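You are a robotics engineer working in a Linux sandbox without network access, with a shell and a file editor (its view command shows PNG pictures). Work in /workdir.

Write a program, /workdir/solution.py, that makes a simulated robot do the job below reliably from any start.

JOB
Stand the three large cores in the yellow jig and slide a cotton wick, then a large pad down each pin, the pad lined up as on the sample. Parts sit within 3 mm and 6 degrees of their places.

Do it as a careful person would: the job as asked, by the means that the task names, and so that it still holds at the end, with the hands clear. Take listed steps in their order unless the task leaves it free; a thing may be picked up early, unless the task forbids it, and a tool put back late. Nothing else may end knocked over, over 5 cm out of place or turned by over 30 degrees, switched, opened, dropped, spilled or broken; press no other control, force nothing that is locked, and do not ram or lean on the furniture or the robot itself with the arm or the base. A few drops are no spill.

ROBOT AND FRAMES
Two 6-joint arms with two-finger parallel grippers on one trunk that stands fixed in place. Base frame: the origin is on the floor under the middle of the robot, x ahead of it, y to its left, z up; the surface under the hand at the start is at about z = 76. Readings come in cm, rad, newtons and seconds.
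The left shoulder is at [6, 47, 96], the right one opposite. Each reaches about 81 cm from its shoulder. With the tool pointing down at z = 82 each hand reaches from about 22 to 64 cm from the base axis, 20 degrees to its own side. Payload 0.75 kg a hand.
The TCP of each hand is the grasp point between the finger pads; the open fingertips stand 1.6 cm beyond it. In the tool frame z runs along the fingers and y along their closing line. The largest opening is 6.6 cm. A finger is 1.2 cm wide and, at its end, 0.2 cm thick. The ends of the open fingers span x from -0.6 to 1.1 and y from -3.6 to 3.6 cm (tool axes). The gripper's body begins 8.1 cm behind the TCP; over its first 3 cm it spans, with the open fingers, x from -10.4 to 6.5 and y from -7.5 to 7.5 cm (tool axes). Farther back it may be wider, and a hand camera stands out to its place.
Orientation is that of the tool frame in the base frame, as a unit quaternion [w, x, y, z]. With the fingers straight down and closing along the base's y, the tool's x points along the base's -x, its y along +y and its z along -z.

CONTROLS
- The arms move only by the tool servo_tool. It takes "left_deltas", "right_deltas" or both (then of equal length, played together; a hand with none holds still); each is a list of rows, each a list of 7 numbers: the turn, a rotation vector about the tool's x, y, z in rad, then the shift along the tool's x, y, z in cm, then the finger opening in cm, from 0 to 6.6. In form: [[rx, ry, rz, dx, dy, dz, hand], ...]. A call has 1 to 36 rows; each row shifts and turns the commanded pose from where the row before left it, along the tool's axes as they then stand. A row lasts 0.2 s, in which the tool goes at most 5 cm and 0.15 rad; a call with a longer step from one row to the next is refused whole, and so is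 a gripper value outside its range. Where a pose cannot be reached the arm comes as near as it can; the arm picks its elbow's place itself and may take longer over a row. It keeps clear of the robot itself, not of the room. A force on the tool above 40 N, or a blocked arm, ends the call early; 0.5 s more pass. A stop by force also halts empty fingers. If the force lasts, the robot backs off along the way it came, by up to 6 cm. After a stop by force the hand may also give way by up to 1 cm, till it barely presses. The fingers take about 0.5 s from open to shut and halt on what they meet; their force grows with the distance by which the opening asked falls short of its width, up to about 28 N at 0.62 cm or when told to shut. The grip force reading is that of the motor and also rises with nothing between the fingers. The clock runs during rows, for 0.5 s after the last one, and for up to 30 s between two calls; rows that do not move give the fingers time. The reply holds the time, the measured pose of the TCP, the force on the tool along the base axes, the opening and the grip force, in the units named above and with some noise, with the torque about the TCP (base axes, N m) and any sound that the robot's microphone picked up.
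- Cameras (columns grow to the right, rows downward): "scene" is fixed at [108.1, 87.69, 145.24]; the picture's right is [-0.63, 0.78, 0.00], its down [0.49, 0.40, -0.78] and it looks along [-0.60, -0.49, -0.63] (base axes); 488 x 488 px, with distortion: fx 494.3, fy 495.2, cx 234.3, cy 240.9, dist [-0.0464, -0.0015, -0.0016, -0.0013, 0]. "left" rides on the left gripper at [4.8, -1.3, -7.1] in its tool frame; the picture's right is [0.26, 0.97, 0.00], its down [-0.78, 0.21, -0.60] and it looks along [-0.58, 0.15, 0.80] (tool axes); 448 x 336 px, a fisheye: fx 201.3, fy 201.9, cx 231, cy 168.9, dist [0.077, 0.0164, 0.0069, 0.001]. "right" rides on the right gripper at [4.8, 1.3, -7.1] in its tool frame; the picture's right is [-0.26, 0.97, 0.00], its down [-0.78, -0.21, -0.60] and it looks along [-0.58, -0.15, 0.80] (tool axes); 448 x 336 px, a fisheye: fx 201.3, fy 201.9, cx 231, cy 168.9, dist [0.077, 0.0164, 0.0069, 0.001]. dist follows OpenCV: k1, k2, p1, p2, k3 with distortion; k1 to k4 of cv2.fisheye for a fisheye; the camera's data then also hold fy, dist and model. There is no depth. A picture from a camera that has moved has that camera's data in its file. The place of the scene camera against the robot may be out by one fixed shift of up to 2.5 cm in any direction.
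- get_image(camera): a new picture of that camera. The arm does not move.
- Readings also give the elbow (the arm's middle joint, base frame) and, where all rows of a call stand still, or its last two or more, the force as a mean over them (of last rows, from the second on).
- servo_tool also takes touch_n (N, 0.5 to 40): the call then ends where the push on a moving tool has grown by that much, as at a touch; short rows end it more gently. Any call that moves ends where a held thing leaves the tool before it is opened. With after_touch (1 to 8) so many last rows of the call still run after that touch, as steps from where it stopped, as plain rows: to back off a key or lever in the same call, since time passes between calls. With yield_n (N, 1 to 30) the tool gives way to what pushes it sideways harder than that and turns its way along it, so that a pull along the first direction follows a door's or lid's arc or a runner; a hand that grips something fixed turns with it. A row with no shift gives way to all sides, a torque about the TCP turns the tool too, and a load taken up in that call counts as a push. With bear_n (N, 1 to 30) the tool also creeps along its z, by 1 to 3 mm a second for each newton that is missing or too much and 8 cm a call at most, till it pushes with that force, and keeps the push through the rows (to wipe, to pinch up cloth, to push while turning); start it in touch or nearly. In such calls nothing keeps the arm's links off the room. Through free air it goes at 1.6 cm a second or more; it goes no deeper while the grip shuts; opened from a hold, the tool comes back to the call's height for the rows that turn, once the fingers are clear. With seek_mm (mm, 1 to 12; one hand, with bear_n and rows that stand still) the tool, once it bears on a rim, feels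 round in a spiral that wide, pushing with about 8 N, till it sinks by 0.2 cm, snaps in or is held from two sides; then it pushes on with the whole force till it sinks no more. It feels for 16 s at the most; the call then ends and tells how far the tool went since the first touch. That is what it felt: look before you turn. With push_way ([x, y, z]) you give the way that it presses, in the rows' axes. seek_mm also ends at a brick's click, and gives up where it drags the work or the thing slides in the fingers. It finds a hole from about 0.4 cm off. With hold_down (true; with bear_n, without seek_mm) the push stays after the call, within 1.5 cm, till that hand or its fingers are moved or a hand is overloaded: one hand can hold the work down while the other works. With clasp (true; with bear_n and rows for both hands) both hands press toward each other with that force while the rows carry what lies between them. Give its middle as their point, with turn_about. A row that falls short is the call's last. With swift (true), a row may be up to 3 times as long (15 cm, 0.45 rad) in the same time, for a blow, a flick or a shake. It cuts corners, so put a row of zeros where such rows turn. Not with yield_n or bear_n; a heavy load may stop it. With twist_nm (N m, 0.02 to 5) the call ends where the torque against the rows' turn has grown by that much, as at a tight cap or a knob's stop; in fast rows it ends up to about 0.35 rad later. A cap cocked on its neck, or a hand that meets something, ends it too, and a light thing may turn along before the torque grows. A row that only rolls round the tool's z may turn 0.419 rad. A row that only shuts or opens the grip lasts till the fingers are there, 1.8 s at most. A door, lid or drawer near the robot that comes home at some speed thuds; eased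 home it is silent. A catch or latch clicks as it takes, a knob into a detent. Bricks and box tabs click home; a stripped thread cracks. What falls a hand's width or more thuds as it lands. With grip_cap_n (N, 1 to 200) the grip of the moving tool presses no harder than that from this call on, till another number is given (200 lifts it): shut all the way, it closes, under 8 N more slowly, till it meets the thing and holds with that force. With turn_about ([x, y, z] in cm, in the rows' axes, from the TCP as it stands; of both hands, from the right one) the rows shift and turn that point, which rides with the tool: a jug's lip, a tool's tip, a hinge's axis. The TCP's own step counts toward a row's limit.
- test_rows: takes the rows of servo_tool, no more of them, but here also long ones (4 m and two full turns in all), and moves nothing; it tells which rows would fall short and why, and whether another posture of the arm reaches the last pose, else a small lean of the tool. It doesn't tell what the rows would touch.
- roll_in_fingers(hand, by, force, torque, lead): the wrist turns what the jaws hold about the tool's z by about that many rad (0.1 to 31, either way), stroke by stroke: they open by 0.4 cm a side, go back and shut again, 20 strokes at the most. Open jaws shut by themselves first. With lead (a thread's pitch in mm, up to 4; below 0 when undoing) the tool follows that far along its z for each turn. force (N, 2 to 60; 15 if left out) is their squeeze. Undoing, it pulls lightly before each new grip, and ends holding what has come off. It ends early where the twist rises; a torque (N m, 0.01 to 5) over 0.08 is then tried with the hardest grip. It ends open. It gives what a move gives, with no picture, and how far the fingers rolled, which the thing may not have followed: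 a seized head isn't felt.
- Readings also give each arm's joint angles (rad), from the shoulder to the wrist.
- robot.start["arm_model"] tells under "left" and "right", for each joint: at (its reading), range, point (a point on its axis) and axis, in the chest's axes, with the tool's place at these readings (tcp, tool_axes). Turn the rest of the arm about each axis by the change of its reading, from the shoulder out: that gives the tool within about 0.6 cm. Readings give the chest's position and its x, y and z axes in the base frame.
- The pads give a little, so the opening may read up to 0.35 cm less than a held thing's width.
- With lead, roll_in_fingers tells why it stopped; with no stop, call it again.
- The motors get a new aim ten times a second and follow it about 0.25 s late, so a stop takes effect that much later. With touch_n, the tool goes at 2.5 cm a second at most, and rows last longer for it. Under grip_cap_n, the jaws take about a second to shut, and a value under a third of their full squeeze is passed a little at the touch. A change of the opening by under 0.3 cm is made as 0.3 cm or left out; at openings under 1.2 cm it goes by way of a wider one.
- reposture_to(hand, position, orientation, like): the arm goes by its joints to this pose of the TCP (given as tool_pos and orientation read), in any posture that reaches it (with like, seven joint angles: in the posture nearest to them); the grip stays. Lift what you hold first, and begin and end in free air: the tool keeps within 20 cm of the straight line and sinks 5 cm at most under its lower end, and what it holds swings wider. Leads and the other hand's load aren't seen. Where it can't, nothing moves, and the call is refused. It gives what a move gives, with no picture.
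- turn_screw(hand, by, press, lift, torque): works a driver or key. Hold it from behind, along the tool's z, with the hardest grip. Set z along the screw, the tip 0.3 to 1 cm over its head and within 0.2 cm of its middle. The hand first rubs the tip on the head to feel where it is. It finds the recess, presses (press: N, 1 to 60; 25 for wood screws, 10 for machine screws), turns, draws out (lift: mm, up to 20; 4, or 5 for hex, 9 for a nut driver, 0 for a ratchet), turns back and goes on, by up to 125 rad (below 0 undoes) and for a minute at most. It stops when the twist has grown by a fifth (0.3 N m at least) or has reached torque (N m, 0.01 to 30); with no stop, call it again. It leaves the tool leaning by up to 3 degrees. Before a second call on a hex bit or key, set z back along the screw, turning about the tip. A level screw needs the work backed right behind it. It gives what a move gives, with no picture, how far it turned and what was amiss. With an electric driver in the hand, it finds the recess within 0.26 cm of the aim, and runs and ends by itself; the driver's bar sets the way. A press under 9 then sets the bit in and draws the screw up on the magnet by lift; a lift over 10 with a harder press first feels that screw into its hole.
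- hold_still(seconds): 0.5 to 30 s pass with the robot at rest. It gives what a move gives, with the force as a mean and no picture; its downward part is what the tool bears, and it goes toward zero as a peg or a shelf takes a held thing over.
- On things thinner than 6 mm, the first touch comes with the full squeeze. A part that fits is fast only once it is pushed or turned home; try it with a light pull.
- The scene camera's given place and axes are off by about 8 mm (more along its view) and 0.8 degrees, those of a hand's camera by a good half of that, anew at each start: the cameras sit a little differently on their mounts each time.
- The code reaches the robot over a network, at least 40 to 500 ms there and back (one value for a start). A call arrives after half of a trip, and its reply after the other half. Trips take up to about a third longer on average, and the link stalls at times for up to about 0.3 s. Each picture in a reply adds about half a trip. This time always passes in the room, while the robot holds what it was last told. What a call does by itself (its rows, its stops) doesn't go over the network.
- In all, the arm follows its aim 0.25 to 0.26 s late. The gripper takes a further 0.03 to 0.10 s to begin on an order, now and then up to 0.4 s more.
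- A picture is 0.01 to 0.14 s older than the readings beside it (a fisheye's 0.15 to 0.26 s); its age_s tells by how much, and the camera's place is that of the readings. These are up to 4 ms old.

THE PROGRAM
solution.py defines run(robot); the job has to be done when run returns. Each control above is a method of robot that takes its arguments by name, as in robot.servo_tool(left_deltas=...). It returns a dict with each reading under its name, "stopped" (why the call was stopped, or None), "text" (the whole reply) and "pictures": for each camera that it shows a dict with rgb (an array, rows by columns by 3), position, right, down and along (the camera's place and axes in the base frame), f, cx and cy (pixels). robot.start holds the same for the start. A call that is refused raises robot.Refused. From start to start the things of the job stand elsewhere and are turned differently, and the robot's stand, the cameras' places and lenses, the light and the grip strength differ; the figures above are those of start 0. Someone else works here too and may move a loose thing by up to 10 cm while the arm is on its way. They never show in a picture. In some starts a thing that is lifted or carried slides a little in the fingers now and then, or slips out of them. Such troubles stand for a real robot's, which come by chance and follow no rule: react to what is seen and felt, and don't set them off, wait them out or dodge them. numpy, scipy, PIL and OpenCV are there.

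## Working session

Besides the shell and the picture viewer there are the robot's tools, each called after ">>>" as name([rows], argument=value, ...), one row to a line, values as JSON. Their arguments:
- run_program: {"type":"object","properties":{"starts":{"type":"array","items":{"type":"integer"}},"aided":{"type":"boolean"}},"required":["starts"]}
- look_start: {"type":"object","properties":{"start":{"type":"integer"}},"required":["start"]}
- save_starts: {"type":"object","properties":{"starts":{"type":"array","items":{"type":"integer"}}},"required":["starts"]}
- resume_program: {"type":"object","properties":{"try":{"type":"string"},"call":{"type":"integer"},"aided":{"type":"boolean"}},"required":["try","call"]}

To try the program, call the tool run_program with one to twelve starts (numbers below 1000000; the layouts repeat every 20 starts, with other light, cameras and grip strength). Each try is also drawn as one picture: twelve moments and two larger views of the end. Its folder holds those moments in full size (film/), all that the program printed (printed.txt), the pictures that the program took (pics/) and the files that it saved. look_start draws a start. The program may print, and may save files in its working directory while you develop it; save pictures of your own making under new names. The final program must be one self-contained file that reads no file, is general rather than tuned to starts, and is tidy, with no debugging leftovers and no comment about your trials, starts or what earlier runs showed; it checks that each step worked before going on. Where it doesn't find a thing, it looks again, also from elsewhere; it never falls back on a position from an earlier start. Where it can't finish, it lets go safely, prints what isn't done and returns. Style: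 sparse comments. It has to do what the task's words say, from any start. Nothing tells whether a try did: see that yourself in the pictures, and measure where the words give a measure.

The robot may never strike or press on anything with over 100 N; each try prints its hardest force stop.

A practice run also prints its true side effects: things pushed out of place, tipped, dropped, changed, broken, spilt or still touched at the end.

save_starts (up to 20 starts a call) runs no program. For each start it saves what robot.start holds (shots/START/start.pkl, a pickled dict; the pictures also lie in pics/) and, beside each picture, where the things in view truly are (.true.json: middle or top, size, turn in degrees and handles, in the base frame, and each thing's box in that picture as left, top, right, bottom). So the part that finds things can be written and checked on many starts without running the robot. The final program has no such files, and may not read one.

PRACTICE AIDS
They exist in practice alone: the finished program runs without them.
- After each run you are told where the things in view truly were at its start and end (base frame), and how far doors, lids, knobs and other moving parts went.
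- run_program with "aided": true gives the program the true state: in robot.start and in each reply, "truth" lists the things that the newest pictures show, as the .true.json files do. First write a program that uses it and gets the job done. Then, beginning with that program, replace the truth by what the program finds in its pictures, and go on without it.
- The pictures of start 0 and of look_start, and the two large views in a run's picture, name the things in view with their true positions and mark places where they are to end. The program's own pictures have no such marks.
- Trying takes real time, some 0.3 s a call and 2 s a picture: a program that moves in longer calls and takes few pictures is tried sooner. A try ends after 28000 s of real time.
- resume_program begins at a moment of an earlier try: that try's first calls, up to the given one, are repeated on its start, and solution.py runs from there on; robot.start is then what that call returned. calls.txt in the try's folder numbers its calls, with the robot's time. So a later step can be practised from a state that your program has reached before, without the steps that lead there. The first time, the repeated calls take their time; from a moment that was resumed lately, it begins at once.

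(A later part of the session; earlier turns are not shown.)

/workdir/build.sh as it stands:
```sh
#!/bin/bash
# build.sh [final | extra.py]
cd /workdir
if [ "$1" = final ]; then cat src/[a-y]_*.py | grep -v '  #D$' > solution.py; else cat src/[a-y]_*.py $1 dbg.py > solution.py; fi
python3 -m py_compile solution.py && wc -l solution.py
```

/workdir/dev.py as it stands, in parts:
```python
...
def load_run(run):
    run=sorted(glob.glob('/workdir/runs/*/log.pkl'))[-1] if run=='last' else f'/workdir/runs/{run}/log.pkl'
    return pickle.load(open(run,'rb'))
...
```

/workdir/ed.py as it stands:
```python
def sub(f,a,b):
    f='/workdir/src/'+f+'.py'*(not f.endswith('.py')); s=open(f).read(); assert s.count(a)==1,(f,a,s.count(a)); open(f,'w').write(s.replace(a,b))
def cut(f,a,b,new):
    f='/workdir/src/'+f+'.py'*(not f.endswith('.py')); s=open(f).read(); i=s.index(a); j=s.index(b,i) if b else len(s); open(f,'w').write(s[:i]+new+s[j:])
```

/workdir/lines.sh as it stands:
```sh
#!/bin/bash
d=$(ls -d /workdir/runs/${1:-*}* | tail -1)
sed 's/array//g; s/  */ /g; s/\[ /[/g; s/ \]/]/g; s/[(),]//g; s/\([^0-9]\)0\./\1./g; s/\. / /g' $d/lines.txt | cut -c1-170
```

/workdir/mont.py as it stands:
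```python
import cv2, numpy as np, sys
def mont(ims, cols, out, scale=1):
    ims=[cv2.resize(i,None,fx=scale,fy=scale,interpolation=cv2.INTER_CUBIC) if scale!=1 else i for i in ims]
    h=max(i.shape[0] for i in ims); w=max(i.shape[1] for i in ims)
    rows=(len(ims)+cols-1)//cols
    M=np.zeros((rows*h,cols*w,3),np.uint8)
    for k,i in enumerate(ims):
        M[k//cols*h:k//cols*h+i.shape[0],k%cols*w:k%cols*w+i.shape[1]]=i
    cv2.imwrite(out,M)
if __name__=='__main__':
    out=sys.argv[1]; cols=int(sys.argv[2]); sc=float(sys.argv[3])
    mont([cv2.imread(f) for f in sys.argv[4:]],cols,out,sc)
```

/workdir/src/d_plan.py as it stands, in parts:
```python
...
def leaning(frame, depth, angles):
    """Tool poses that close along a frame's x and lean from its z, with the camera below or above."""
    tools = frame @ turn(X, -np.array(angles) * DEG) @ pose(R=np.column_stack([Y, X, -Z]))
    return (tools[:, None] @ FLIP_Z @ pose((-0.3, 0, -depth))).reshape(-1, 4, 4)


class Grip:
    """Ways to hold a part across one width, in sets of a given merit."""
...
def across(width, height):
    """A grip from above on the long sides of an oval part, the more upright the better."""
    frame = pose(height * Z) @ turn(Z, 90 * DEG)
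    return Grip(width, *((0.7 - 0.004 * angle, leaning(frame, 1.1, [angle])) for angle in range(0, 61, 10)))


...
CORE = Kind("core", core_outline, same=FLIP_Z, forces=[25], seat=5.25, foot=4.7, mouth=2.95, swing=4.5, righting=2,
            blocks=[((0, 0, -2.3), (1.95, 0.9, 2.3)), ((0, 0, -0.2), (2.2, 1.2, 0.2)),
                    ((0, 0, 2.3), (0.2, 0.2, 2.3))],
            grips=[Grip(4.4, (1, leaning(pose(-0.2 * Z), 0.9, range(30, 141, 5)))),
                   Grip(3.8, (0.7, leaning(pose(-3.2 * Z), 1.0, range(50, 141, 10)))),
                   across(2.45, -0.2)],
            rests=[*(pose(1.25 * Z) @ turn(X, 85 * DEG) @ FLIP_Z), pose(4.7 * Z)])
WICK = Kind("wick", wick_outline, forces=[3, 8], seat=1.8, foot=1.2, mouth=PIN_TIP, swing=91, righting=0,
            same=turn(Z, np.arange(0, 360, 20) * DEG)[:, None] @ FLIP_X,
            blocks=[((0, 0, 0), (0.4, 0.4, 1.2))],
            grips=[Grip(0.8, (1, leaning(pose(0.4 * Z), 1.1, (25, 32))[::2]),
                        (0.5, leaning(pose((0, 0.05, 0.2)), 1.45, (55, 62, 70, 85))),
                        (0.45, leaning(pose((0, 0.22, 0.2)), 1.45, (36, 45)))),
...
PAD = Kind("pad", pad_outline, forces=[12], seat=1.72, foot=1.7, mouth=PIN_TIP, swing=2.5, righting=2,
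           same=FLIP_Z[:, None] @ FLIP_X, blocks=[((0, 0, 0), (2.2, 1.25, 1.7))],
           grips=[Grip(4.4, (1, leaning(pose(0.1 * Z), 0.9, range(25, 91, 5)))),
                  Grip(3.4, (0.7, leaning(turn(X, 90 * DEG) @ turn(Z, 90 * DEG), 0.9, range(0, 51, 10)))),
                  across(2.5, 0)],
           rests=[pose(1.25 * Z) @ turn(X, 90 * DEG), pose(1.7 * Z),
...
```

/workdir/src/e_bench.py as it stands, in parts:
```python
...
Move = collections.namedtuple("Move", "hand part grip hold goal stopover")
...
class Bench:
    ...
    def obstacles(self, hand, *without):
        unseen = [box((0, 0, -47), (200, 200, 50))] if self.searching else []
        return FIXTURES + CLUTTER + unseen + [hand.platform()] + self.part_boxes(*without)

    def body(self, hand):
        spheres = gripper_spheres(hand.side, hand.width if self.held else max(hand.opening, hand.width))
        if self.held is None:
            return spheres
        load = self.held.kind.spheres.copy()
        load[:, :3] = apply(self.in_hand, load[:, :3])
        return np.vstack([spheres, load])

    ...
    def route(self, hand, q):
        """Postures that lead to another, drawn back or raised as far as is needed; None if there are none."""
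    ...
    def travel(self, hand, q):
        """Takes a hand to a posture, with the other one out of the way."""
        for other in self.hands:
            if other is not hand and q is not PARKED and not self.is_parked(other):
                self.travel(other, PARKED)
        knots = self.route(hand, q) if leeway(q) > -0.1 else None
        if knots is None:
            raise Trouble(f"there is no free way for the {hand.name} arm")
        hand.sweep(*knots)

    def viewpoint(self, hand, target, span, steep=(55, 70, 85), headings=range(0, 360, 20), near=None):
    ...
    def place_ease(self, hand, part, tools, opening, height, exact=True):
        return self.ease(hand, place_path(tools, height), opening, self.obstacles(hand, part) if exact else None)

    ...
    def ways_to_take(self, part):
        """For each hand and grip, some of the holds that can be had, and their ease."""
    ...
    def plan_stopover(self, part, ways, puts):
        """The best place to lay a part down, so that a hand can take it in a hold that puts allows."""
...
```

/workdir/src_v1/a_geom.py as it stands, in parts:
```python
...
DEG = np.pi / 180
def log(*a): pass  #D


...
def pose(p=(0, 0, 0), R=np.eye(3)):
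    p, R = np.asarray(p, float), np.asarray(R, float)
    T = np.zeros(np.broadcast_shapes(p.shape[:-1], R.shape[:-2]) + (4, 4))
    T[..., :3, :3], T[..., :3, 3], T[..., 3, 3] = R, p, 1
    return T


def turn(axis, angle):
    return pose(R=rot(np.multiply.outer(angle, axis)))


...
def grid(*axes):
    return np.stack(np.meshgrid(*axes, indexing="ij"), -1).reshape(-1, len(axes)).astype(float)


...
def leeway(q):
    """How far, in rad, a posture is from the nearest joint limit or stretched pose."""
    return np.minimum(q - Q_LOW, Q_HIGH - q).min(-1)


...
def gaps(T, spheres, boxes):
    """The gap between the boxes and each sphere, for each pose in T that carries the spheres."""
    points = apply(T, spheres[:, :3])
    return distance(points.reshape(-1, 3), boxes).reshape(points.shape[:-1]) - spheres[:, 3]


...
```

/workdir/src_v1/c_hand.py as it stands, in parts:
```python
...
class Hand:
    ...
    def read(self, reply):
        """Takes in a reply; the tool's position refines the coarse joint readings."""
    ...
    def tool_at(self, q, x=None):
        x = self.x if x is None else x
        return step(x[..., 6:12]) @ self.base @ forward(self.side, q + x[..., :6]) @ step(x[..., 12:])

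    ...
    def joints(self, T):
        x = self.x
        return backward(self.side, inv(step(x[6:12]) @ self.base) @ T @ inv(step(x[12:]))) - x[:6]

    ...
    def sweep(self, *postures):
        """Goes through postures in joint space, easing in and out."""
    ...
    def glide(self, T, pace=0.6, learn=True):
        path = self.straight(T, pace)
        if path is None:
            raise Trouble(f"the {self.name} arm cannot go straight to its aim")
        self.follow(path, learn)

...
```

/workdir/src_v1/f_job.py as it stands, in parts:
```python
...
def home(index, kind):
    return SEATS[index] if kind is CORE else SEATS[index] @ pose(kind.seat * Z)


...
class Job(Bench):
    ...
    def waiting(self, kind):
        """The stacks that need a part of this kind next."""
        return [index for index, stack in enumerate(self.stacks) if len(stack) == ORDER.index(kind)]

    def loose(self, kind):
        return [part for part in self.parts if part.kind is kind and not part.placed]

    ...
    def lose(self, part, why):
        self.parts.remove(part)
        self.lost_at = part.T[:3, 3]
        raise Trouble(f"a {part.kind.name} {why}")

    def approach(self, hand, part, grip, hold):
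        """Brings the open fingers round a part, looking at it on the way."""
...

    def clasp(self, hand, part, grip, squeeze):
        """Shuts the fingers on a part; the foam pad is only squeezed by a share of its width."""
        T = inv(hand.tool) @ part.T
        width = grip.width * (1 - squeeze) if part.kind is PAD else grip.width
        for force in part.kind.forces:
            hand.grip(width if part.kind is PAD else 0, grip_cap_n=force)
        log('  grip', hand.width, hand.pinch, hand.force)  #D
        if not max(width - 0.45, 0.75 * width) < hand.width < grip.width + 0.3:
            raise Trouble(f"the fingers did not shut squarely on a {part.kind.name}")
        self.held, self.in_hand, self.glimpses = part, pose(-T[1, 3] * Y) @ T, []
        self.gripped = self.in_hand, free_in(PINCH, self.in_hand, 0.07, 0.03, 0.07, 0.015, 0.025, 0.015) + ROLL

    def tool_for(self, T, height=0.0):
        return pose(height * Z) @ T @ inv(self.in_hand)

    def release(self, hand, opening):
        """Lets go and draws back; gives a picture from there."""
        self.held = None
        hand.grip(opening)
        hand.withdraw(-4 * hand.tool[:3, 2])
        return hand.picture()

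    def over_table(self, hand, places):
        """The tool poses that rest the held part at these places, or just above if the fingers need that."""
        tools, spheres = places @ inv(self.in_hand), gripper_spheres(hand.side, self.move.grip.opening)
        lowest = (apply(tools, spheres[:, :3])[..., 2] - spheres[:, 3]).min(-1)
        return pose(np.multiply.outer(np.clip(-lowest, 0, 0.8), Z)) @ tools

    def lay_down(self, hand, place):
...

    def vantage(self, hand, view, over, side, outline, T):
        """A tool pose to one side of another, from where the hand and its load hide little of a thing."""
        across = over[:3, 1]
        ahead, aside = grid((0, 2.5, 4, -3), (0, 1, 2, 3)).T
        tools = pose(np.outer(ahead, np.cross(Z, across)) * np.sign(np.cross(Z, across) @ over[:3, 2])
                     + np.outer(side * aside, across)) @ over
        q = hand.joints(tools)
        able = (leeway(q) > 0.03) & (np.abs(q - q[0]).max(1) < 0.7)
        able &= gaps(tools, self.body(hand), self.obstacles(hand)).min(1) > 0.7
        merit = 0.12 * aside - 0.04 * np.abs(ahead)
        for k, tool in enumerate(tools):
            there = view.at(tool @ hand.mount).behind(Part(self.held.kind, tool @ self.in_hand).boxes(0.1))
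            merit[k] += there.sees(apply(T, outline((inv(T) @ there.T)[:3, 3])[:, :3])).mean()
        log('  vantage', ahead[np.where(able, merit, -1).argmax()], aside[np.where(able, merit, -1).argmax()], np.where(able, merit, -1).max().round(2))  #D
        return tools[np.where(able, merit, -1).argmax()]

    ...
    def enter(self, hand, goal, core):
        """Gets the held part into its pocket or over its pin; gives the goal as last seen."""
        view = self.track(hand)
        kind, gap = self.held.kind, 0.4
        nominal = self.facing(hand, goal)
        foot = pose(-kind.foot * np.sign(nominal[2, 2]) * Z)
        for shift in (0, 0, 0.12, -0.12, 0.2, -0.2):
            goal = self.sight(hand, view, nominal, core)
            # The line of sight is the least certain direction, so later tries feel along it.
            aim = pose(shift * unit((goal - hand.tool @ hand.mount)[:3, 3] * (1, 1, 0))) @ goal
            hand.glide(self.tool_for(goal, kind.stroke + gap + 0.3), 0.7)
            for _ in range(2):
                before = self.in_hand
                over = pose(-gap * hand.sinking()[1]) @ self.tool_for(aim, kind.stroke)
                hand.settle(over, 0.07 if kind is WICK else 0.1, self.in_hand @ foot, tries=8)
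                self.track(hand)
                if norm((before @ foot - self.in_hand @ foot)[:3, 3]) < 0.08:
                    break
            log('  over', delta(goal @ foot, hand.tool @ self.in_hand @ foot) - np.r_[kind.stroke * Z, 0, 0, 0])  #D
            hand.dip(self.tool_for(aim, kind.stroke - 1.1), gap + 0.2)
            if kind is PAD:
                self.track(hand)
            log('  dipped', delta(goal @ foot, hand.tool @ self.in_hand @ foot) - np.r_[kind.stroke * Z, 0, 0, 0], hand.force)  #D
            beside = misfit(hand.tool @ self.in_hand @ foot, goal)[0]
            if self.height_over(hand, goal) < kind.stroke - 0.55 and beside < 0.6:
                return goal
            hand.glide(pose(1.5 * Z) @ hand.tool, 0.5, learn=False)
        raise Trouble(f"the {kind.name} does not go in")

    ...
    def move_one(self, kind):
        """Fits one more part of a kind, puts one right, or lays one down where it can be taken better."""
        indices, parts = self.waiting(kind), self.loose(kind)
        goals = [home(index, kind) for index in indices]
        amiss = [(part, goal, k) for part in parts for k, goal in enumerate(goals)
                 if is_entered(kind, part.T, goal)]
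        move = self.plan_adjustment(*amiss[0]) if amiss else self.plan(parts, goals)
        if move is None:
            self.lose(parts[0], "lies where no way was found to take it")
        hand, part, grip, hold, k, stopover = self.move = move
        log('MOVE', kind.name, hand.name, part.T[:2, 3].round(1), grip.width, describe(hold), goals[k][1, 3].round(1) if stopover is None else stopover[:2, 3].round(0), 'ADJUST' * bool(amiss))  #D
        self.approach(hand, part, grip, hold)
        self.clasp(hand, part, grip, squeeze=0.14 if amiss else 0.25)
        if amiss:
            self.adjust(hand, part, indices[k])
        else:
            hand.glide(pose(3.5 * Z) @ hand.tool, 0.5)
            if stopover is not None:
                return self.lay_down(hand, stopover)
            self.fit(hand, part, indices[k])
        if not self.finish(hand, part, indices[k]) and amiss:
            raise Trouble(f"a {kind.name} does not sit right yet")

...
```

```bash
cd /workdir && export OMP_NUM_THREADS=1 && cat > t21.py <<'E'
exec(open('ed.py').read())
sub('d_plan','''                   across(2.45, -0.2)],''','''                   across(2.45, -0.2),
                   Grip(4.7, *((0.4, leaning(pose((x, 0, -2.35)) @ turn(X, -90 * DEG) @ turn(Z, 90 * DEG),
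                                             1.1, range(-30, 31, 10))) for x in (-1.25, 1.25)))],''')
sub('f_job','''    def vantage(self, hand,''','''    def bring_up(self, hand, tool):
        """Carries the load to just short of the jig; at speed, a slip would throw it over and out of reach."""
        for short, up in grid((7, 5, 3.5), (0, 2.5)):
            near = pose((-short, 0, up)) @ tool
            q = hand.joints(near)
            if (leeway(q) > 0 and np.abs(q - hand.joints(tool)).max() < 0.8
                    and gaps(near, self.body(hand), self.obstacles(hand)).min() > 1 and self.route(hand, q)):
                log('  bring up', short, up)  #D
                return self.travel(hand, q)
        log('  bring up NONE')  #D

    def vantage(self, hand,''')
sub('f_job','''        foot = pose(-kind.foot * np.sign(nominal[2, 2]) * Z)
''','''        foot = pose(-kind.foot * np.sign(nominal[2, 2]) * Z)
        self.bring_up(hand, self.tool_for(nominal, kind.stroke + 1.2))
''')
sub('e_bench','''        hand.sweep(*knots)
''','''        if self.held: path = (hand.tool_at(np.vstack([np.linspace(a, b, 15) for a, b in zip([hand.q] + knots, knots)])) @ self.in_hand)[:, :3, 3]; log('  carry', path[0].round(0), path[-1].round(0), 'max x %.0f z %.0f' % (path[:, 0].max(), path[:, 2].max()))  #D
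        hand.sweep(*knots)
''')
E
python3 t21.py && cat > exp11.py <<'E'
_move_one = Job.move_one
STAGE = [0]
def only(kind, n):
    kind.all_grips = getattr(kind, 'all_grips', kind.grips)
def experiment(self, kind):
    STAGE[0] += 1
    extra = {CORE: 3, WICK: 1}.get(kind)
    if kind is PAD: raise SystemError
    part = self.loose(kind)[0]
    tried = self.__dict__.setdefault('tried', [])
    if kind is WICK and part.T[2, 3] > 1 and tried.count(kind) < 4:
        ways = [w for w in self.ways_to_take(part) if w[1] is kind.grips[0]]
        hand, grip, holds, ease = max(ways, key=lambda w: w[3].max()); hold = holds[ease.argmax()]
        self.move = Move(hand, part, grip, hold, None, None); log('MOVE lay wick')
        self.approach(hand, part, grip, hold); self.clasp(hand, part, grip, 0.25); hand.glide(pose(3.5 * Z) @ hand.tool, 0.5)
        places = pose(grid((-7, -5, -6), range(2, 12, 2), [0]))[:, None, None] @ turn(Z, np.arange(0, 360, 15) * DEG)[:, None] @ kind.rests[0] @ kind.same[::2]
        places = places.reshape(-1, 4, 4)[::7]; tools = self.over_table(hand, places)
        ease = self.place_ease(hand, part, tools, grip.opening, 2); return self.lay_down(hand, places[ease.argmax()])
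    ways = [w for w in self.ways_to_take(part) if w[1] is kind.grips[extra]]
    if ways and tried.count(kind) < (3 if kind is CORE else 4) and (kind is WICK or id(part) not in tried):
        tried += [kind, id(part)]
        goals = [home(i, kind) for i in self.waiting(kind)]; main = kind.grips[0]; holds = kind.same[:, None] @ main.holds
        puts = np.array([self.place_ease(h, part, goals[0] @ holds, main.opening, kind.stroke).max(0) for h in self.hands]) * main.merit
        ease, move = self.plan_stopover(part, ways, puts)
        if move:
            self.plan = lambda *a: move
            log('FORCED', ease)
    try: _move_one(self, kind)
    finally: self.__dict__.pop('plan', None)
Job.move_one = experiment
E
grep CHECKPOINT runs/024_start33/lines.txt | head -1; ./build.sh exp11.py
```

```text
165 CHECKPOINT 53 cpu 74
1820 solution.py
```

>>> run_program(starts=[6,9], aided=true)

```text
start 6: the program ran to its end; ended at 819 s after 351 calls; force stops 0; side effects: none; picture: runs/029_start6/film.png
truly, at the start (base frame, cm): large core middle [38.6, 26.3, 77.3], turned 87.0 degrees; cotton wick middle [33.0, -2.9, 77.8], turned -90.0 degrees; large pad middle [35.7, -22.3, 77.2], turned 74.0 degrees; large core middle [30.9, 18.3, 77.3], turned 76.0 degrees; cotton wick middle [33.0, -6.5, 77.8], turned -90.0 degrees; large pad middle [27.4, -1.0, 77.2], turned 69.0 degrees; large core middle [32.6, 6.8, 77.3], turned 84.0 degrees; cotton wick middle [33.0, -10.1, 77.8], turned -90.0 degrees; large pad middle [58.3, -21.8, 77.2], turned -92.0 degrees; bench scale tare button middle [52.4, 16.5, 77.9], slid to -0.0 (shut 0.0, open 0.2); batch card middle [56.0, 2.0, 76.1], turned -86.0 degrees; bench scale middle [61.0, 22.0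, 76.9], turned -90.0 degrees; rubber stamp middle [68.0, 2.0, 79.9], turned -90.0 degrees; ink pad middle [68.5, -10.0, 76.8], turned -90.0 degrees; vaporiser core middle [55.8, 41.3, 77.2], turned -86.0 degrees
truly, at the end (base frame, cm): large core middle [43.5, 4.6, 81.2], turned 91.0 degrees; cotton wick middle [33.0, -2.9, 77.8], turned -90.0 degrees; large pad middle [35.7, -22.3, 77.2], turned 74.0 degrees; large core middle [43.5, -8.7, 81.2], turned 90.0 degrees; cotton wick middle [33.0, -6.5, 77.8], turned -90.0 degrees; large pad middle [27.4, -1.0, 77.2], turned 69.0 degrees; large core middle [43.5, -2.1, 81.2], turned 90.0 degrees; cotton wick middle [33.5, 7.1, 77.2], turned -152.0 degrees; large pad middle [58.3, -21.8, 77.2], turned -92.0 degrees; vaporiser core middle [57.5, 45.9, 77.2], turned 78.0 degrees; vaporiser core middle [55.8, 41.3, 77.2], turned -86.0 degrees; vaporiser core middle [56.3, 55.1, 77.2], turned 97.0 degrees; vaporiser core middle [55.6, 50.3, 77.2], turned 82.0 degrees; core tray middle [63.5, 48.5, 78.1], turned -90.0 degrees; bench scale tare button middle [52.4, 16.5, 77.9], slid to -0.0 (shut 0.0, open 0.2); finished core middle [66.7, 48.2, 77.3], turned 81.0 degrees
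truly, parts that move: bench scale tare button slides from 0 (shut) to 2 (open) mm: -0 at the start, -0 to -0 on the way, -0 at the end
Setback: a core is not where it was put.
Setback: a core is not where it was put.
Setback: there is no free way for the right arm.
Setback: the right arm stopped in row 26 (right hand): the arm was blocked (hand on something outside); the commanded pose is now the measured one.
Setback: there is no free way for the left arm.
Setback: there is no free way for the left arm.
Setback: there is no free way for the right arm.
Setback: there is no free way for the left arm.
Setback: the right arm stopped in row 34 (right hand): the arm was blocked (hand on something outside); the commanded pose is now the measured one.
Setback: the right arm stopped in row 34 (right hand): the arm was blocked (hand on something outside); the commanded pose is now the measured one.
Setback: there is no free way for the left arm.
The job is not finished.
Pocket 1 from the right lacks its wick, pad.
Pocket 2 from the right lacks its wick, pad.
Pocket 3 from the right lacks its wick, pad.

start 9: the program ran to its end; ended at 711 s after 316 calls; force stops 0; side effects: none; picture: runs/029_start9/film.png
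truly, at the start (base frame, cm): large core middle [48.4, 31.5, 77.3], turned 126.0 degrees; cotton wick middle [38.0, 2.1, 77.8], turned -90.0 degrees; large pad middle [37.3, -20.3, 77.2], turned 35.0 degrees; large core middle [40.9, 22.1, 77.3], turned 85.0 degrees; cotton wick middle [38.0, -1.5, 77.8], turned -90.0 degrees; large pad middle [40.6, -13.2, 77.2], turned -39.0 degrees; large core middle [37.6, 7.1, 77.3], turned 99.0 degrees; cotton wick middle [38.0, -5.1, 77.8], turned -90.0 degrees; large pad middle [49.9, -13.7, 77.2], turned -91.0 degrees; bench scale tare button middle [57.4, 21.5, 77.9], slid to -0.0 (shut 0.0, open 0.2); batch card middle [61.0, 7.0, 76.1], turned -86.0 degrees; sponge middle [73.0, -19.0, 77.6]
truly, at the end (base frame, cm): large core middle [48.5, 3.0, 81.2], turned 90.0 degrees; cotton wick middle [38.0, 2.1, 77.8], turned -90.0 degrees; large pad middle [37.3, -20.3, 77.2], turned 35.0 degrees; large core middle [48.6, 9.6, 81.2], turned 90.0 degrees; cotton wick middle [38.0, -1.5, 77.8], turned -90.0 degrees; large pad middle [40.6, -13.2, 77.2], turned -39.0 degrees; large core middle [48.5, -3.6, 81.2], turned 90.0 degrees; cotton wick middle [35.5, 11.9, 77.2], turned -128.0 degrees; large pad middle [49.9, -13.7, 77.2], turned -91.0 degrees; vaporiser core middle [62.5, 50.9, 77.2], turned 78.0 degrees; vaporiser core middle [60.8, 46.3, 77.2], turned -86.0 degrees; vaporiser core middle [61.3, 60.1, 77.2], turned 97.0 degrees; vaporiser core middle [60.6, 55.3, 77.2], turned 82.0 degrees; bench scale tare button middle [57.4, 21.5, 77.9], slid to -0.0 (shut 0.0, open 0.2)
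truly, parts that move: bench scale tare button slides from 0 (shut) to 2 (open) mm: -0 at the start, -0 to -0 on the way, -0 at the end
Setback: a core is not where it was.
Setback: there is no free way for the right arm.
Setback: there is no free way for the left arm.
Setback: there is no free way for the left arm.
Setback: there is no free way for the left arm.
Setback: there is no free way for the left arm.
Setback: there is no free way for the left arm.
Setback: there is no free way for the left arm.
Setback: there is no free way for the left arm.
Setback: there is no free way for the left arm.
The job is not finished.
Pocket 1 from the right lacks its wick, pad.
Pocket 2 from the right lacks its wick, pad.
Pocket 3 from the right lacks its wick, pad.
```

```bash
cd /workdir && for s in 6 9; do echo == $s; ./lines.sh 029_start$s | grep -E 'MOVE|FORCED|grip|TROUBLE|STOP|bring|misfit|carry' | awk '/carry/{if(p~/carry/ && pp~/carry/) next} {print; pp=p; p=$0}' | cut -c1-110; done
```

```text
== 6
66 FORCED .4838517409061513
66 MOVE core left [-12.5 20.3] 4.7 90d [-16 18.] 
103 grip 4.56 25.7 [.5 -1.2 -.6]
105 carry [-15 21 4.] [-16 18 4.] max x -15 z 4
123 TROUBLE a core is not where it was put
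136 FORCED .18498269165969317
136 MOVE core left [-4.8 28.3] 4.7 90d [-7 18.] 
153 grip 4.56 26.2 [-.7  .2]
155 carry [-7 28 4.] [-7 18 4.] max x -7 z 9
178 TROUBLE a core is not where it was put
191 FORCED .49012829260450447
191 MOVE core left [-10.9 8.9] 4.7 90d [-10 6.] 
207 grip 4.56 25.9 [-1.1 1 .4]
210 carry [-13 9 5.] [-10 6 4.] max x -10 z 7
230 MOVE core left [-7.8 15.8] 4.4 50t 6.6 
244 grip 4.34 26.3 [.2  -.2]
246 bring up 7.0 .0
246 carry [-8 16 5.] [-7 7 9.] max x -5 z 17
258 carry [-7 7 9.] [ 10 9.] max x 0 z 12
279 misfit [.08 .05 .03 .92]
279 MOVE core right [-15.9 15.7] 4.4 50t -6.6 
301 grip 4.34 26.2 [.5 1.1 .4]
304 bring up 5.0 .0
304 carry [-16 16 5.] [-5 -7 9.] max x -4 z 22
314 carry [-5 -7 9.] [-3 -3 9.] max x -3 z 9
333 misfit [.05 .07 .15 .41]
333 MOVE core left [-8.3 4.3] 4.4 105d [-10 9.] 
357 grip 4.34 26.3 [1.7 -2.9 -.2]
360 carry [-8 4 5.] [-10 9 4.] max x -8 z 7
375 MOVE core left [-10 8.9] 4.4 55d .0 
388 grip 4.34 25.8 [-2.3 .3 .1]
391 bring up 7.0 2.5
391 carry [-10 9 5.] [-7  11.] max x -7 z 15
401 carry [-7  11.] [-3 -3 9.] max x -3 z 11
421 misfit [.05 - .75 .93]
421 MOVE lay wick
444 grip .72 13.4 [2.5 5.9 1.2]
447 TROUBLE there is no free way for the right arm
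450 carry [-10 -8 11.] [-16 -9 4.] max x -10 z 11
469 MOVE lay wick
484 grip .7 19.9 [-.4 1.1 .4]
486 carry [-16 -9 5.] [-7 2 4.] max x -7 z 5
492 STOP stopped in row 26 right hand: the arm was blocked hand on something outside; the commanded pose is no
492 TROUBLE the right arm stopped in row 26 right hand: the arm was blocked hand on something outside; the com
495 carry [-15 2 12.] [-7 3 4.] max x -6 z 12
510 MOVE lay wick
532 grip .68 18.7 [.1 .2 .6]
534 TROUBLE there is no free way for the left arm
538 carry [-7 3 11.] [-10 9 4.] max x -7 z 11
550 MOVE lay wick
563 grip .68 21.4 [.8 -1.3 -.2]
566 TROUBLE there is no free way for the left arm
570 carry [-10 9 11.] [-10 6 4.] max x -10 z 11
581 MOVE lay wick
602 grip .68 20.5 [1.2 2.5 .2]
605 TROUBLE there is no free way for the right arm
608 carry [-10 6 11.] [-10 6 4.] max x -10 z 11
623 MOVE lay wick
644 grip .68 20.7 [-1.8 3.3 1.3]
647 TROUBLE there is no free way for the left arm
651 carry [-10 6 11.] [-13 6 4.] max x -10 z 11
668 MOVE lay wick
693 grip .7 18.9 [1.3 2.2 -.2]
696 carry [-13 6 5.] [-7 2 4.] max x -6 z 13
704 STOP stopped in row 34 right hand: the arm was blocked hand on something outside; the commanded pose is no
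704 TROUBLE the right arm stopped in row 34 right hand: the arm was blocked hand on something outside; the com
705 carry [-9 5 14.] [-16 -6 4.] max x -9 z 14
722 MOVE lay wick
738 grip .68 21.1 [1.3 2.6 1.1]
741 carry [-16 -6 5.] [-7 2 4.] max x -7 z 6
749 STOP stopped in row 34 right hand: the arm was blocked hand on something outside; the commanded pose is no
749 TROUBLE the right arm stopped in row 34 right hand: the arm was blocked hand on something outside; the com
752 carry [-13 5 13.] [-10 6 4.] max x -9 z 13
766 MOVE lay wick
787 grip .68 18.7 [1.3 -5.5 .1]
790 TROUBLE there is no free way for the left arm
793 carry [-10 6 11.] [-10 9 4.] max x -10 z 11
== 9
65 FORCED .45352709231427485
65 MOVE core left [-7.6 19.1] 4.7 90d [-16 12.] 
98 TROUBLE a core is not where it was
111 FORCED .4277988005889774
111 MOVE core left [-.1 28.6] 4.7 90d [-1 30.] 
126 grip 4.56 27.2 [2.4 -.3 -1.3]
129 carry [-2 27 5.] [-1 30 4.] max x -1 z 5
154 MOVE core left [-12.2 29.1] 4.4 40t 6.6 
174 grip 4.34 26.6 [3.6 -.1 -.3]
177 bring up 7.0 .0
177 carry [-12 29 5.] [-7 7 9.] max x -6 z 13
183 carry [-7 7 9.] [-3 10 9.] max x -3 z 9
203 misfit [.02 .14 .28 .07]
203 MOVE core left [-10.9 4.1] 3.8 80d [-13 6.] 
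226 grip 3.6 27.1 [-1 2.5 -.1]
228 carry [-11 4 5.] [-13 6 4.] max x -10 z 7
242 MOVE core right [-12.9 5.8] 4.4 55t -6.6 
262 grip 4.34 27.0 [5.8 10.9 -.9]
264 bring up 7.0 .0
264 carry [-13 6 5.] [-7 -7 9.] max x -6 z 23
272 carry [-7 -7 8.] [ -4 9.] max x 0 z 13
292 misfit [.07 .06 .17 .25]
292 MOVE core left [.6 31.] 4.4 55t .0 
316 grip 4.34 27.1 [7.6 -.7 -.8]
319 bring up 7.0 .0
319 carry [1 31 5.] [-7  9.] max x 4 z 26
326 carry [-7  9.] [-3 3 9.] max x -3 z 9
350 misfit [.03 .08 .24 .31]
350 MOVE lay wick
374 grip .7 20.9 [ .7 -.2]
376 TROUBLE there is no free way for the right arm
380 carry [-10 -8 11.] [-16 -9 4.] max x -10 z 11
396 MOVE lay wick
419 grip .7 20.4 [3.3 -6.5 -.1]
422 TROUBLE there is no free way for the left arm
426 carry [-15 -9 11.] [-16 3 4.] max x -15 z 11
441 MOVE lay wick
462 grip .7 21.0 [-1.2 1.5 .1]
465 TROUBLE there is no free way for the left arm
468 carry [-16 3 11.] [-16 6 4.] max x -16 z 11
487 MOVE lay wick
507 grip .67 21.1 [-1.9 2.6 1.3]
510 TROUBLE there is no free way for the left arm
513 carry [-16 6 11.] [-10 6 4.] max x -10 z 11
530 MOVE lay wick
544 grip .67 22.5 [3.2 -4.7 -.5]
547 TROUBLE there is no free way for the left arm
550 carry [-10 6 11.] [-7 9 4.] max x -7 z 11
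563 MOVE lay wick
575 grip .67 22.6 [-.7 2 .1]
578 TROUBLE there is no free way for the left arm
581 carry [-7 9 11.] [-13 12 4.] max x -7 z 11
594 MOVE lay wick
615 grip .74 7.3 [-2 1.3 -.5]
618 TROUBLE there is no free way for the left arm
621 carry [-13 12 11.] [-10 12 4.] max x -10 z 11
634 MOVE lay wick
654 grip .67 21.9 [1.3 -.7 .3]
657 TROUBLE there is no free way for the left arm
660 carry [-10 12 11.] [-7 15 4.] max x -7 z 11
672 MOVE lay wick
684 grip .67 22.8 [2.7 -3.2 -.5]
687 TROUBLE there is no free way for the left arm
690 carry [-7 15 11.] [-13 9 4.] max x -7 z 11
```

```bash
cd /workdir && export OMP_NUM_THREADS=1 && ./lines.sh 029_start6 | awk '$1>100 && $1<232' | grep -E 'MOVE|track|in hand|slid|locate core|TROUBLE|^[0-9]+ core' | cut -c1-150 | head -60; python3 - <<'E'
exec(open('dev.py').read())
L=[e for e in load_run('029_start6') if e['k']=='pic' and (95<e['t']<124 or 150<e['t']<175)]
print([(e['n'],e['t']) for e in L])
mont([np.ascontiguousarray(e['pic']['rgb'][...,::-1]) for e in L[:8]],4,'o.png',.75)
E
```

```text
101 locate core [12 13 14] sup .92 n 226 moved [-.01  .03 .2 .4 -.] true [-.08 -.07 -.] 85 86 0
110 track 15 sup .24 n 58 4.56 26.1
110 slid sup .36 n 55 [.04 -.06 .81 .4 .6 1.2]
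110 in hand [-1  1.09] [- - -   .] [-.03 -2.43 .25] 85 85 0
118 locate core [16] sup .48 n 100 moved [.14 -.31 -.03 1.8  1.2] true [-.04 -1.99 .08] 85 87 -1
123 locate core [17] sup .52 n 97 moved [.28 -.83 .01 1 1 -1.5] true [-.18 -1.47 .04] 85 86 1
123 TROUBLE a core is not where it was put
136 locate core [21 19 18] sup .96 n 251 moved [.06 -.03 .03 - .6 .6] true [-.11 .05 -.07] 85 86 -1
136 locate core [20 18] sup .95 n 171 moved [.04 .03 .01 -.2 -.1 .] true [-.06 -.08 -.04] 85 85 0
136 core [.97 [-15.8 15.6] [-.07 .05 -.12] 85 85 0]
136 MOVE core left [-4.8 28.3] 4.7 90d [-7 18.] 
145 locate core [22] sup .99 n 86 moved [-.01 .04 -.09 -.4 -.1 -.4] true [-.09 .01 .02] 85 86 0
147 locate core [22 23] sup .95 n 157 moved [-.03 .05 -.1 -.3 - -.4] true [-.07 -  .04] 85 86 0
151 locate core [22 23 24] sup .92 n 212 moved [- .02 -.02 .2 -.1 -.1] true [-.07 -.02 .06] 85 86 0
161 track 25 sup .19 n 54 4.56 26.2
161 slid sup .49 n 59 [-.52 -.05 .91  -1.4 .8]
161 in hand [-.93  1.31] [  - - - -.] [-.93 -2.18 .16] 86 85 0
170 locate core [26] sup .40 n 99 moved [-.2 -.36 -.01 .6 -.2 1.2] true [-.6  -1.84 .06] 85 86 -1
178 locate core [27 28] sup .38 n 194 moved [.15 -.72 -.08 -.5 .5 -5.9] true [-.95 -1.48 .13] 85 84 6
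178 TROUBLE a core is not where it was put
191 locate core [29] sup 1.00 n 94 moved [-.03 .03 -.01 - .5 -.2] true [-.03 -.11 -.03] 85 86 0
191 locate core [31 29 32] sup .95 n 276 moved [-.06 .01 -.01 .1 .2 -.1] true [-.01 .05 -.11] 85 85 0
191 core [.92 [-7.8 15.8] [-.01 .02 -.04] 85 85 0]
191 MOVE core left [-10.9 8.9] 4.7 90d [-10 6.] 
199 locate core [33] sup 1.00 n 92 moved [-.01 -.02 -.03  -.3 .2] true [-.02 -.09 .01] 85 85 0
202 locate core [33 34] sup .96 n 170 moved [-.01 -.02 - -.5 -.1 .2] true [-.02 -.1  -.02] 85 86 0
205 locate core [33 34 35] sup .94 n 226 moved [-.01  -.02 .3 -.3 -.] true [-.02 -.1  -.] 85 85 0
213 track 36 sup .33 n 54 4.56 26.2
213 slid sup .48 n 60 [-.78 -.05 .82  -.2 .8]
213 in hand [-.95  .91] [ - - -  .] [1.41 -1.82 .13] 85 85 0
222 locate core [37] sup .46 n 98 moved [.22 -.36 -.01 .2 .3 .6] true [1.18 -1.44 .06] 85 85 -1
230 locate core [38 39] sup .73 n 174 moved [1.67 -1.7 .04 -.2 -.3 2.5] true [-.27 -.1  .01] 85 85 -2
230 MOVE core left [-7.8 15.8] 4.4 50t 6.6 
[(13, 97.4), (14, 100.7), (15, 109.7), (16, 118.5), (17, 123.2), (24, 150.8), (25, 161.4), (26, 169.9), (27, 173.9)]
```

View /workdir/o.png

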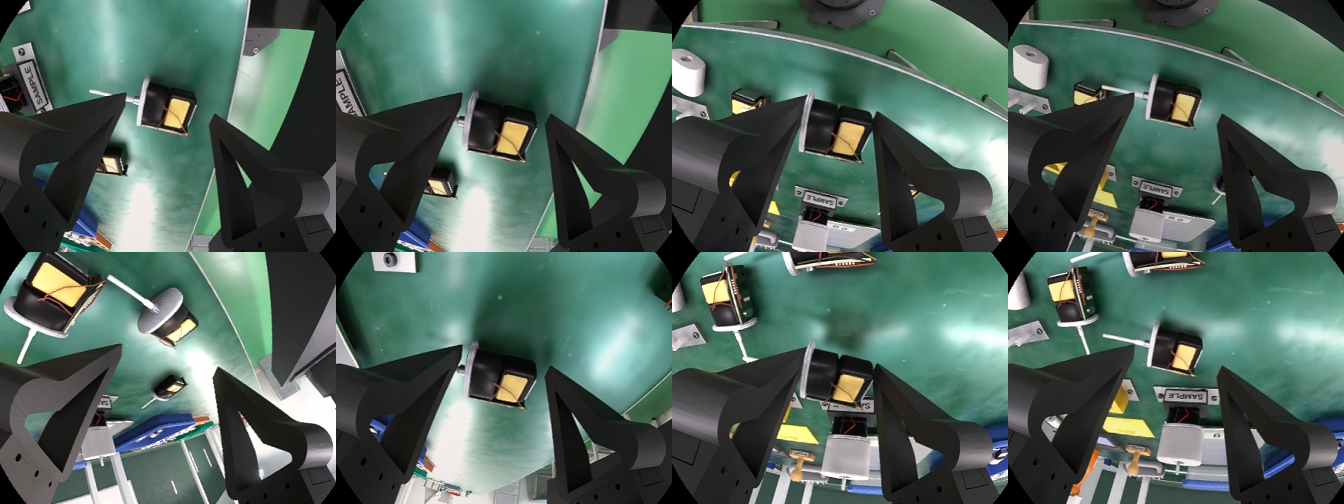

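```bash
cd /workdir && export OMP_NUM_THREADS=1 && cat > t22.py <<'E'
exec(open('ed.py').read())
sub('f_job','def clasp(self, hand, part, grip, squeeze):','def clasp(self, hand, part, grip, hold, squeeze):')
sub('f_job','''        self.held, self.in_hand, self.glimpses = part, pose(-T[1, 3] * Y) @ T, []
''','''        self.held, self.in_hand, self.glimpses = part, pose((inv(hold) - T)[1, 3] * Y) @ T, []
''')
sub('f_job','self.clasp(hand, part, grip, squeeze=','self.clasp(hand, part, grip, hold, squeeze=')
E
python3 t22.py && cat > exp11.py <<'E'
_move_one = Job.move_one
def experiment(self, kind):
    extra = {CORE: 3, WICK: 1}.get(kind)
    if kind is PAD: raise SystemError
    part = min(self.loose(kind), key=lambda p: p.T[2, 3])
    tried = self.__dict__.setdefault('tried', [])
    if kind is WICK and part.T[2, 3] > 1 and tried.count(kind) < 3:
        ways = [w for w in self.ways_to_take(part) if w[1] is kind.grips[0]]
        hand, grip, holds, ease = max(ways, key=lambda w: w[3].max()); hold = holds[ease.argmax()]
        self.move = Move(hand, part, grip, hold, None, None); log('MOVE drop wick')
        self.approach(hand, part, grip, hold); self.clasp(hand, part, grip, hold, 0.25); hand.glide(pose(3.5 * Z) @ hand.tool, 0.5)
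        y = (-3, 4, -7)[tried.count(kind)]
        places = (pose((-6, y, 1.9)) @ turn(Z, np.arange(0, 360, 15) * DEG) @ turn(X, 45 * DEG))[:, None] @ kind.same
        tools = places.reshape(-1, 4, 4) @ inv(self.in_hand)
        ease = self.place_ease(hand, part, tools, grip.opening, 2) + 0.6 * np.abs(places.reshape(-1, 4, 4)[:, 1, 2])
        if ease.max() < 0: raise SystemError
        self.travel(hand, hand.joints(pose(2.5 * Z) @ tools[ease.argmax()])); hand.glide(tools[ease.argmax()])
        part.T = hand.tool @ self.in_hand; self.release(hand, 2.5); self.lose(part, 'was dropped for the test')
    ways = [w for w in self.ways_to_take(part) if w[1] is kind.grips[extra]]
    if ways and tried.count(kind) < (CORE_TESTS if kind is CORE else 3) and (kind is CORE or id(part) not in tried):
        tried += [kind, id(part)]
        goals = [home(i, kind) for i in self.waiting(kind)]; main = kind.grips[0]; holds = kind.same[:, None] @ main.holds
        puts = np.array([self.place_ease(h, part, goals[0] @ holds, main.opening, kind.stroke).max(0) for h in self.hands]) * main.merit
        ease, move = self.plan_stopover(part, ways, puts)
        if move:
            self.plan = lambda *a: move
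            log('FORCED', ease)
    try: _move_one(self, kind)
    finally: self.__dict__.pop('plan', None)
Job.move_one = experiment
CORE_TESTS = 2
E
grep CHECKPOINT -A2 runs/029_start9/lines.txt | grep -B1 'lay wick' | head -2; ./build.sh exp11.py
```

```text
350 CHECKPOINT 151 cpu 55
350 MOVE lay wick
1821 solution.py
```

>>> run_program(starts=[6,17], aided=true)

```text
start 6: the program ran to its end; ended at 655 s after 290 calls; force stops 0; side effects: none; picture: runs/030_start6/film.png
truly, at the start (base frame, cm): large core middle [38.6, 26.3, 77.3], turned 87.0 degrees; cotton wick middle [33.0, -2.9, 77.8], turned -90.0 degrees; large pad middle [35.7, -22.3, 77.2], turned 74.0 degrees; large core middle [30.9, 18.3, 77.3], turned 76.0 degrees; cotton wick middle [33.0, -6.5, 77.8], turned -90.0 degrees; large pad middle [27.4, -1.0, 77.2], turned 69.0 degrees; large core middle [32.6, 6.8, 77.3], turned 84.0 degrees; cotton wick middle [33.0, -10.1, 77.8], turned -90.0 degrees; large pad middle [58.3, -21.8, 77.2], turned -92.0 degrees; bench scale tare button middle [52.4, 16.5, 77.9], slid to -0.0 (shut 0.0, open 0.2); batch card middle [56.0, 2.0, 76.1], turned -86.0 degrees; bench scale middle [61.0, 22.0, 76.9], turned -90.0 degrees; rubber stamp middle [68.0, 2.0, 79.9], turned -90.0 degrees; ink pad middle [68.5, -10.0, 76.8], turned -90.0 degrees; vaporiser core middle [55.8, 41.3, 77.2], turned -86.0 degrees
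truly, at the end (base frame, cm): large core middle [43.5, -2.0, 81.2], turned 90.0 degrees; cotton wick middle [43.5, 4.6, 83.1], turned -1.0 degrees; large pad middle [35.7, -22.3, 77.2], turned 74.0 degrees; large core middle [43.5, 4.5, 81.2], turned 90.0 degrees; cotton wick middle [43.5, -2.0, 83.1], turned -80.0 degrees; large pad middle [27.4, -1.0, 77.2], turned 69.0 degrees; large core middle [43.5, -8.6, 81.2], turned 90.0 degrees; cotton wick middle [43.5, -8.5, 83.1], turned 101.0 degrees; large pad middle [58.3, -21.8, 77.2], turned -92.0 degrees; batch card middle [56.0, 2.0, 76.1], turned -86.0 degrees; ink pad middle [68.5, -10.0, 76.8], turned -90.0 degrees; sponge middle [68.0, -24.0, 77.6]; rubber stamp middle [68.0, 2.0, 79.9], turned -90.0 degrees; bench scale tare button middle [52.4, 16.5, 77.9], slid to -0.0 (shut 0.0, open 0.2); vaporiser core middle [57.5, 45.9, 77.2], turned 78.0 degrees; vaporiser core middle [55.8, 41.3, 77.2], turned -86.0 degrees
truly, parts that move: bench scale tare button slides from 0 (shut) to 2 (open) mm: -0 at the start, -0 to -0 on the way, -0 at the end
Setback: a wick was dropped for the test.
cut

start 17: the program ran to its end; ended at 699 s after 308 calls; force stops 0; side effects: none; picture: runs/030_start17/film.png
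truly, at the start (base frame, cm): large core middle [53.1, 30.9, 77.3], turned 75.0 degrees; cotton wick middle [43.0, 2.1, 77.8], turned -90.0 degrees; large pad middle [38.2, -13.8, 77.2], turned -60.0 degrees; large core middle [40.5, 24.2, 77.3], turned 76.0 degrees; cotton wick middle [43.0, -1.5, 77.8], turned -90.0 degrees; large pad middle [41.8, -24.9, 77.2], turned 110.0 degrees; large core middle [43.8, 14.1, 77.3], turned 73.0 degrees; cotton wick middle [43.0, -5.1, 77.8], turned -90.0 degrees; large pad middle [45.4, -17.7, 77.2], turned 101.0 degrees; bench scale tare button middle [62.4, 21.5, 77.9], slid to -0.0 (shut 0.0, open 0.2); batch card middle [66.0, 7.0, 76.1], turned -86.0 degrees; bench scale middle [71.0, 27.0, 76.9], turned -90.0 degrees; rubber stamp middle [78.0, 7.0, 79.9], turned -90.0 degrees
truly, at the end (base frame, cm): large core middle [53.5, -3.6, 81.2], turned 90.0 degrees; cotton wick middle [53.5, 2.9, 83.1], turned -60.0 degrees; large pad middle [38.2, -13.8, 77.2], turned -60.0 degrees; large core middle [53.5, 2.9, 81.2], turned 90.0 degrees; cotton wick middle [53.6, -3.6, 83.1], turned -84.0 degrees; large pad middle [41.8, -24.9, 77.2], turned 110.0 degrees; large core middle [53.5, 9.5, 81.2], turned 90.0 degrees; cotton wick middle [53.5, 9.5, 83.1], turned 23.0 degrees; large pad middle [45.4, -17.7, 77.2], turned 101.0 degrees; bench scale tare button middle [62.4, 21.5, 77.9], slid to -0.0 (shut 0.0, open 0.2); batch card middle [66.0, 7.0, 76.1], turned -86.0 degrees; bench scale middle [71.0, 27.0, 76.9], turned -90.0 degrees; rubber stamp middle [78.0, 7.0, 79.9], turned -90.0 degrees; ink pad middle [78.5, -5.0, 76.8], turned -90.0 degrees; sponge middle [78.0, -19.0, 77.6]; vaporiser core middle [65.8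, 46.3, 77.2], turned -86.0 degrees
truly, parts that move: bench scale tare button slides from 0 (shut) to 2 (open) mm: -0 at the start, -0 to -0 on the way, -0 at the end
Setback: a wick was dropped for the test.
cut
```

```bash
cd /workdir && for s in 6 17; do echo == $s; ./lines.sh 030_start$s | grep -E 'MOVE|FORCED|grip|TROUBLE|STOP|bring|misfit|^[0-9]+ wick' | cut -c1-110; done
```

```text
== 6
65 FORCED .520686483567227
65 MOVE core left [-10.9 8.9] 4.7 90d [-13 9.] 
104 grip 4.56 26.2 [-1.8 4.5 .7]
119 FORCED .5267909421657224
119 MOVE core left [-13 8.9] 4.7 90d [-13 9.] 
131 grip 4.56 26.0 [1.6 -2 -1.]
144 MOVE core right [-13 8.8] 4.4 50t -6.6 
163 grip 4.34 25.3 [4.7 7.4 -.6]
166 bring up 5.0 .0
195 misfit [.04 .05 .19 .01]
195 MOVE core left [-12.5 20.3] 4.4 90d [-13 21.] 
221 grip 4.34 26.2 [1.3 -1.2 -.2]
237 MOVE core left [-13 20.9] 4.4 45t 6.6 
256 grip 4.34 25.7 [.1  .2]
259 bring up 7.0 .0
289 misfit [.09 .11 .1 .13]
289 MOVE core left [-4.8 28.3] 4.4 85d [-4 27.] 
308 grip 4.34 26.3 [3.7 -2.4 .9]
325 MOVE core left [-4 27.] 4.4 40t .0 
343 grip 4.34 25.9 [-3.5 .4 .]
346 bring up 7.0 .0
378 misfit [.09 .15 .2 .27]
378 MOVE drop wick
402 grip .7 18.9 [.4  -.8]
416 TROUBLE a wick was dropped for the test
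437 wick [.99 [-6.2 -3.3] [.03 .01 .05] 90 90 0]
437 FORCED .5875227902924072
437 MOVE wick right [-6.2 -3.3] 2.4 90d [-7 -9.] 
472 grip 2.38 7.9 [1.2 2.5 -.7]
487 MOVE wick left [-10.5 -4.5] .8 32d .0 
515 grip .7 18.8 [-.6 2 -.2]
518 bring up 7.0 .0
543 misfit [.07 -.03 .82 .19]
543 MOVE wick left [-10.5 -.9] .8 25d 6.6 
558 grip .7 19.5 [2.5 -2.4 .2]
561 bring up 7.0 .0
593 misfit [.03 .03 .2 .18]
593 MOVE wick right [-7 -9.] .8 70d -6.6 
615 grip .66 17.7 [.4 .2 -.8]
618 bring up 7.0 .0
654 misfit [.06 -.07 .59 .04]
== 17
113 FORCED .41820226456548926
113 MOVE core left [-.4 27.9] 4.7 90d [-16 3.] 
134 grip 4.56 22.3 [-4.3 .9 -.6]
151 FORCED .5056829651532891
151 MOVE core left [-15.8 3.1] 4.7 90d [-16 3.] 
165 grip 4.56 22.0 [-2.1 2.3 -.2]
178 MOVE core left [-9.7 11.1] 4.4 70d 6.6 
192 grip 4.35 22.8 [9.5 -9 .5]
194 bring up 7.0 .0
223 misfit [.09 .03 1.03 .56]
223 MOVE core right [-16 2.9] 4.4 55t -6.6 
244 grip 4.35 22.6 [2.6 4.6 -.2]
247 bring up 7.0 .0
279 misfit [.06 .03 .14 .14]
279 MOVE core left [-13 21.2] 4.4 95d [-13 21.] 
303 grip 4.35 23.0 [-2.5 2 -.5]
320 MOVE core left [-12.9 20.9] 4.4 45t .0 
339 grip 4.35 22.7 [1.7 -.9 .]
342 bring up 7.0 .0
372 misfit [.08 .09 .14 .01]
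372 MOVE drop wick
396 grip .69 24.7 [.8 1.4 -.9]
409 TROUBLE a wick was dropped for the test
428 wick [.85 [-5.9 -3.6] [-.04 -.05 .04] 90 90 0]
428 FORCED .32304894542674856
428 MOVE wick right [-5.9 -3.6] 2.4 90d [-7 -9.] 
463 grip 2.4 9.4 [2.7 4.3 -.1]
477 MOVE wick left [-10.5 -.9] .8 32d .0 
499 grip .75 4.9 [-2.9 3.3 .2]
502 bring up 7.0 .0
534 misfit [.05 .05 .46 .07]
534 MOVE wick right [-10.5 -4.5] .8 32d -6.6 
556 grip .69 23.3 [-1.4 -1.9 .5]
559 bring up 7.0 .0
593 misfit [.02 .06 .2 .07]
593 MOVE wick right [-7 -8.9] .8 70d [-16 -9.] 
621 grip .72 5.5 [1.3 .5 -.4]
636 MOVE wick left [-15.9 -9.1] .8 118d 6.6 
659 grip .66 27.7 [-2.1 4.8 -.8]
662 bring up 7.0 .0
698 misfit [.12 -.01 .32 .17]
```

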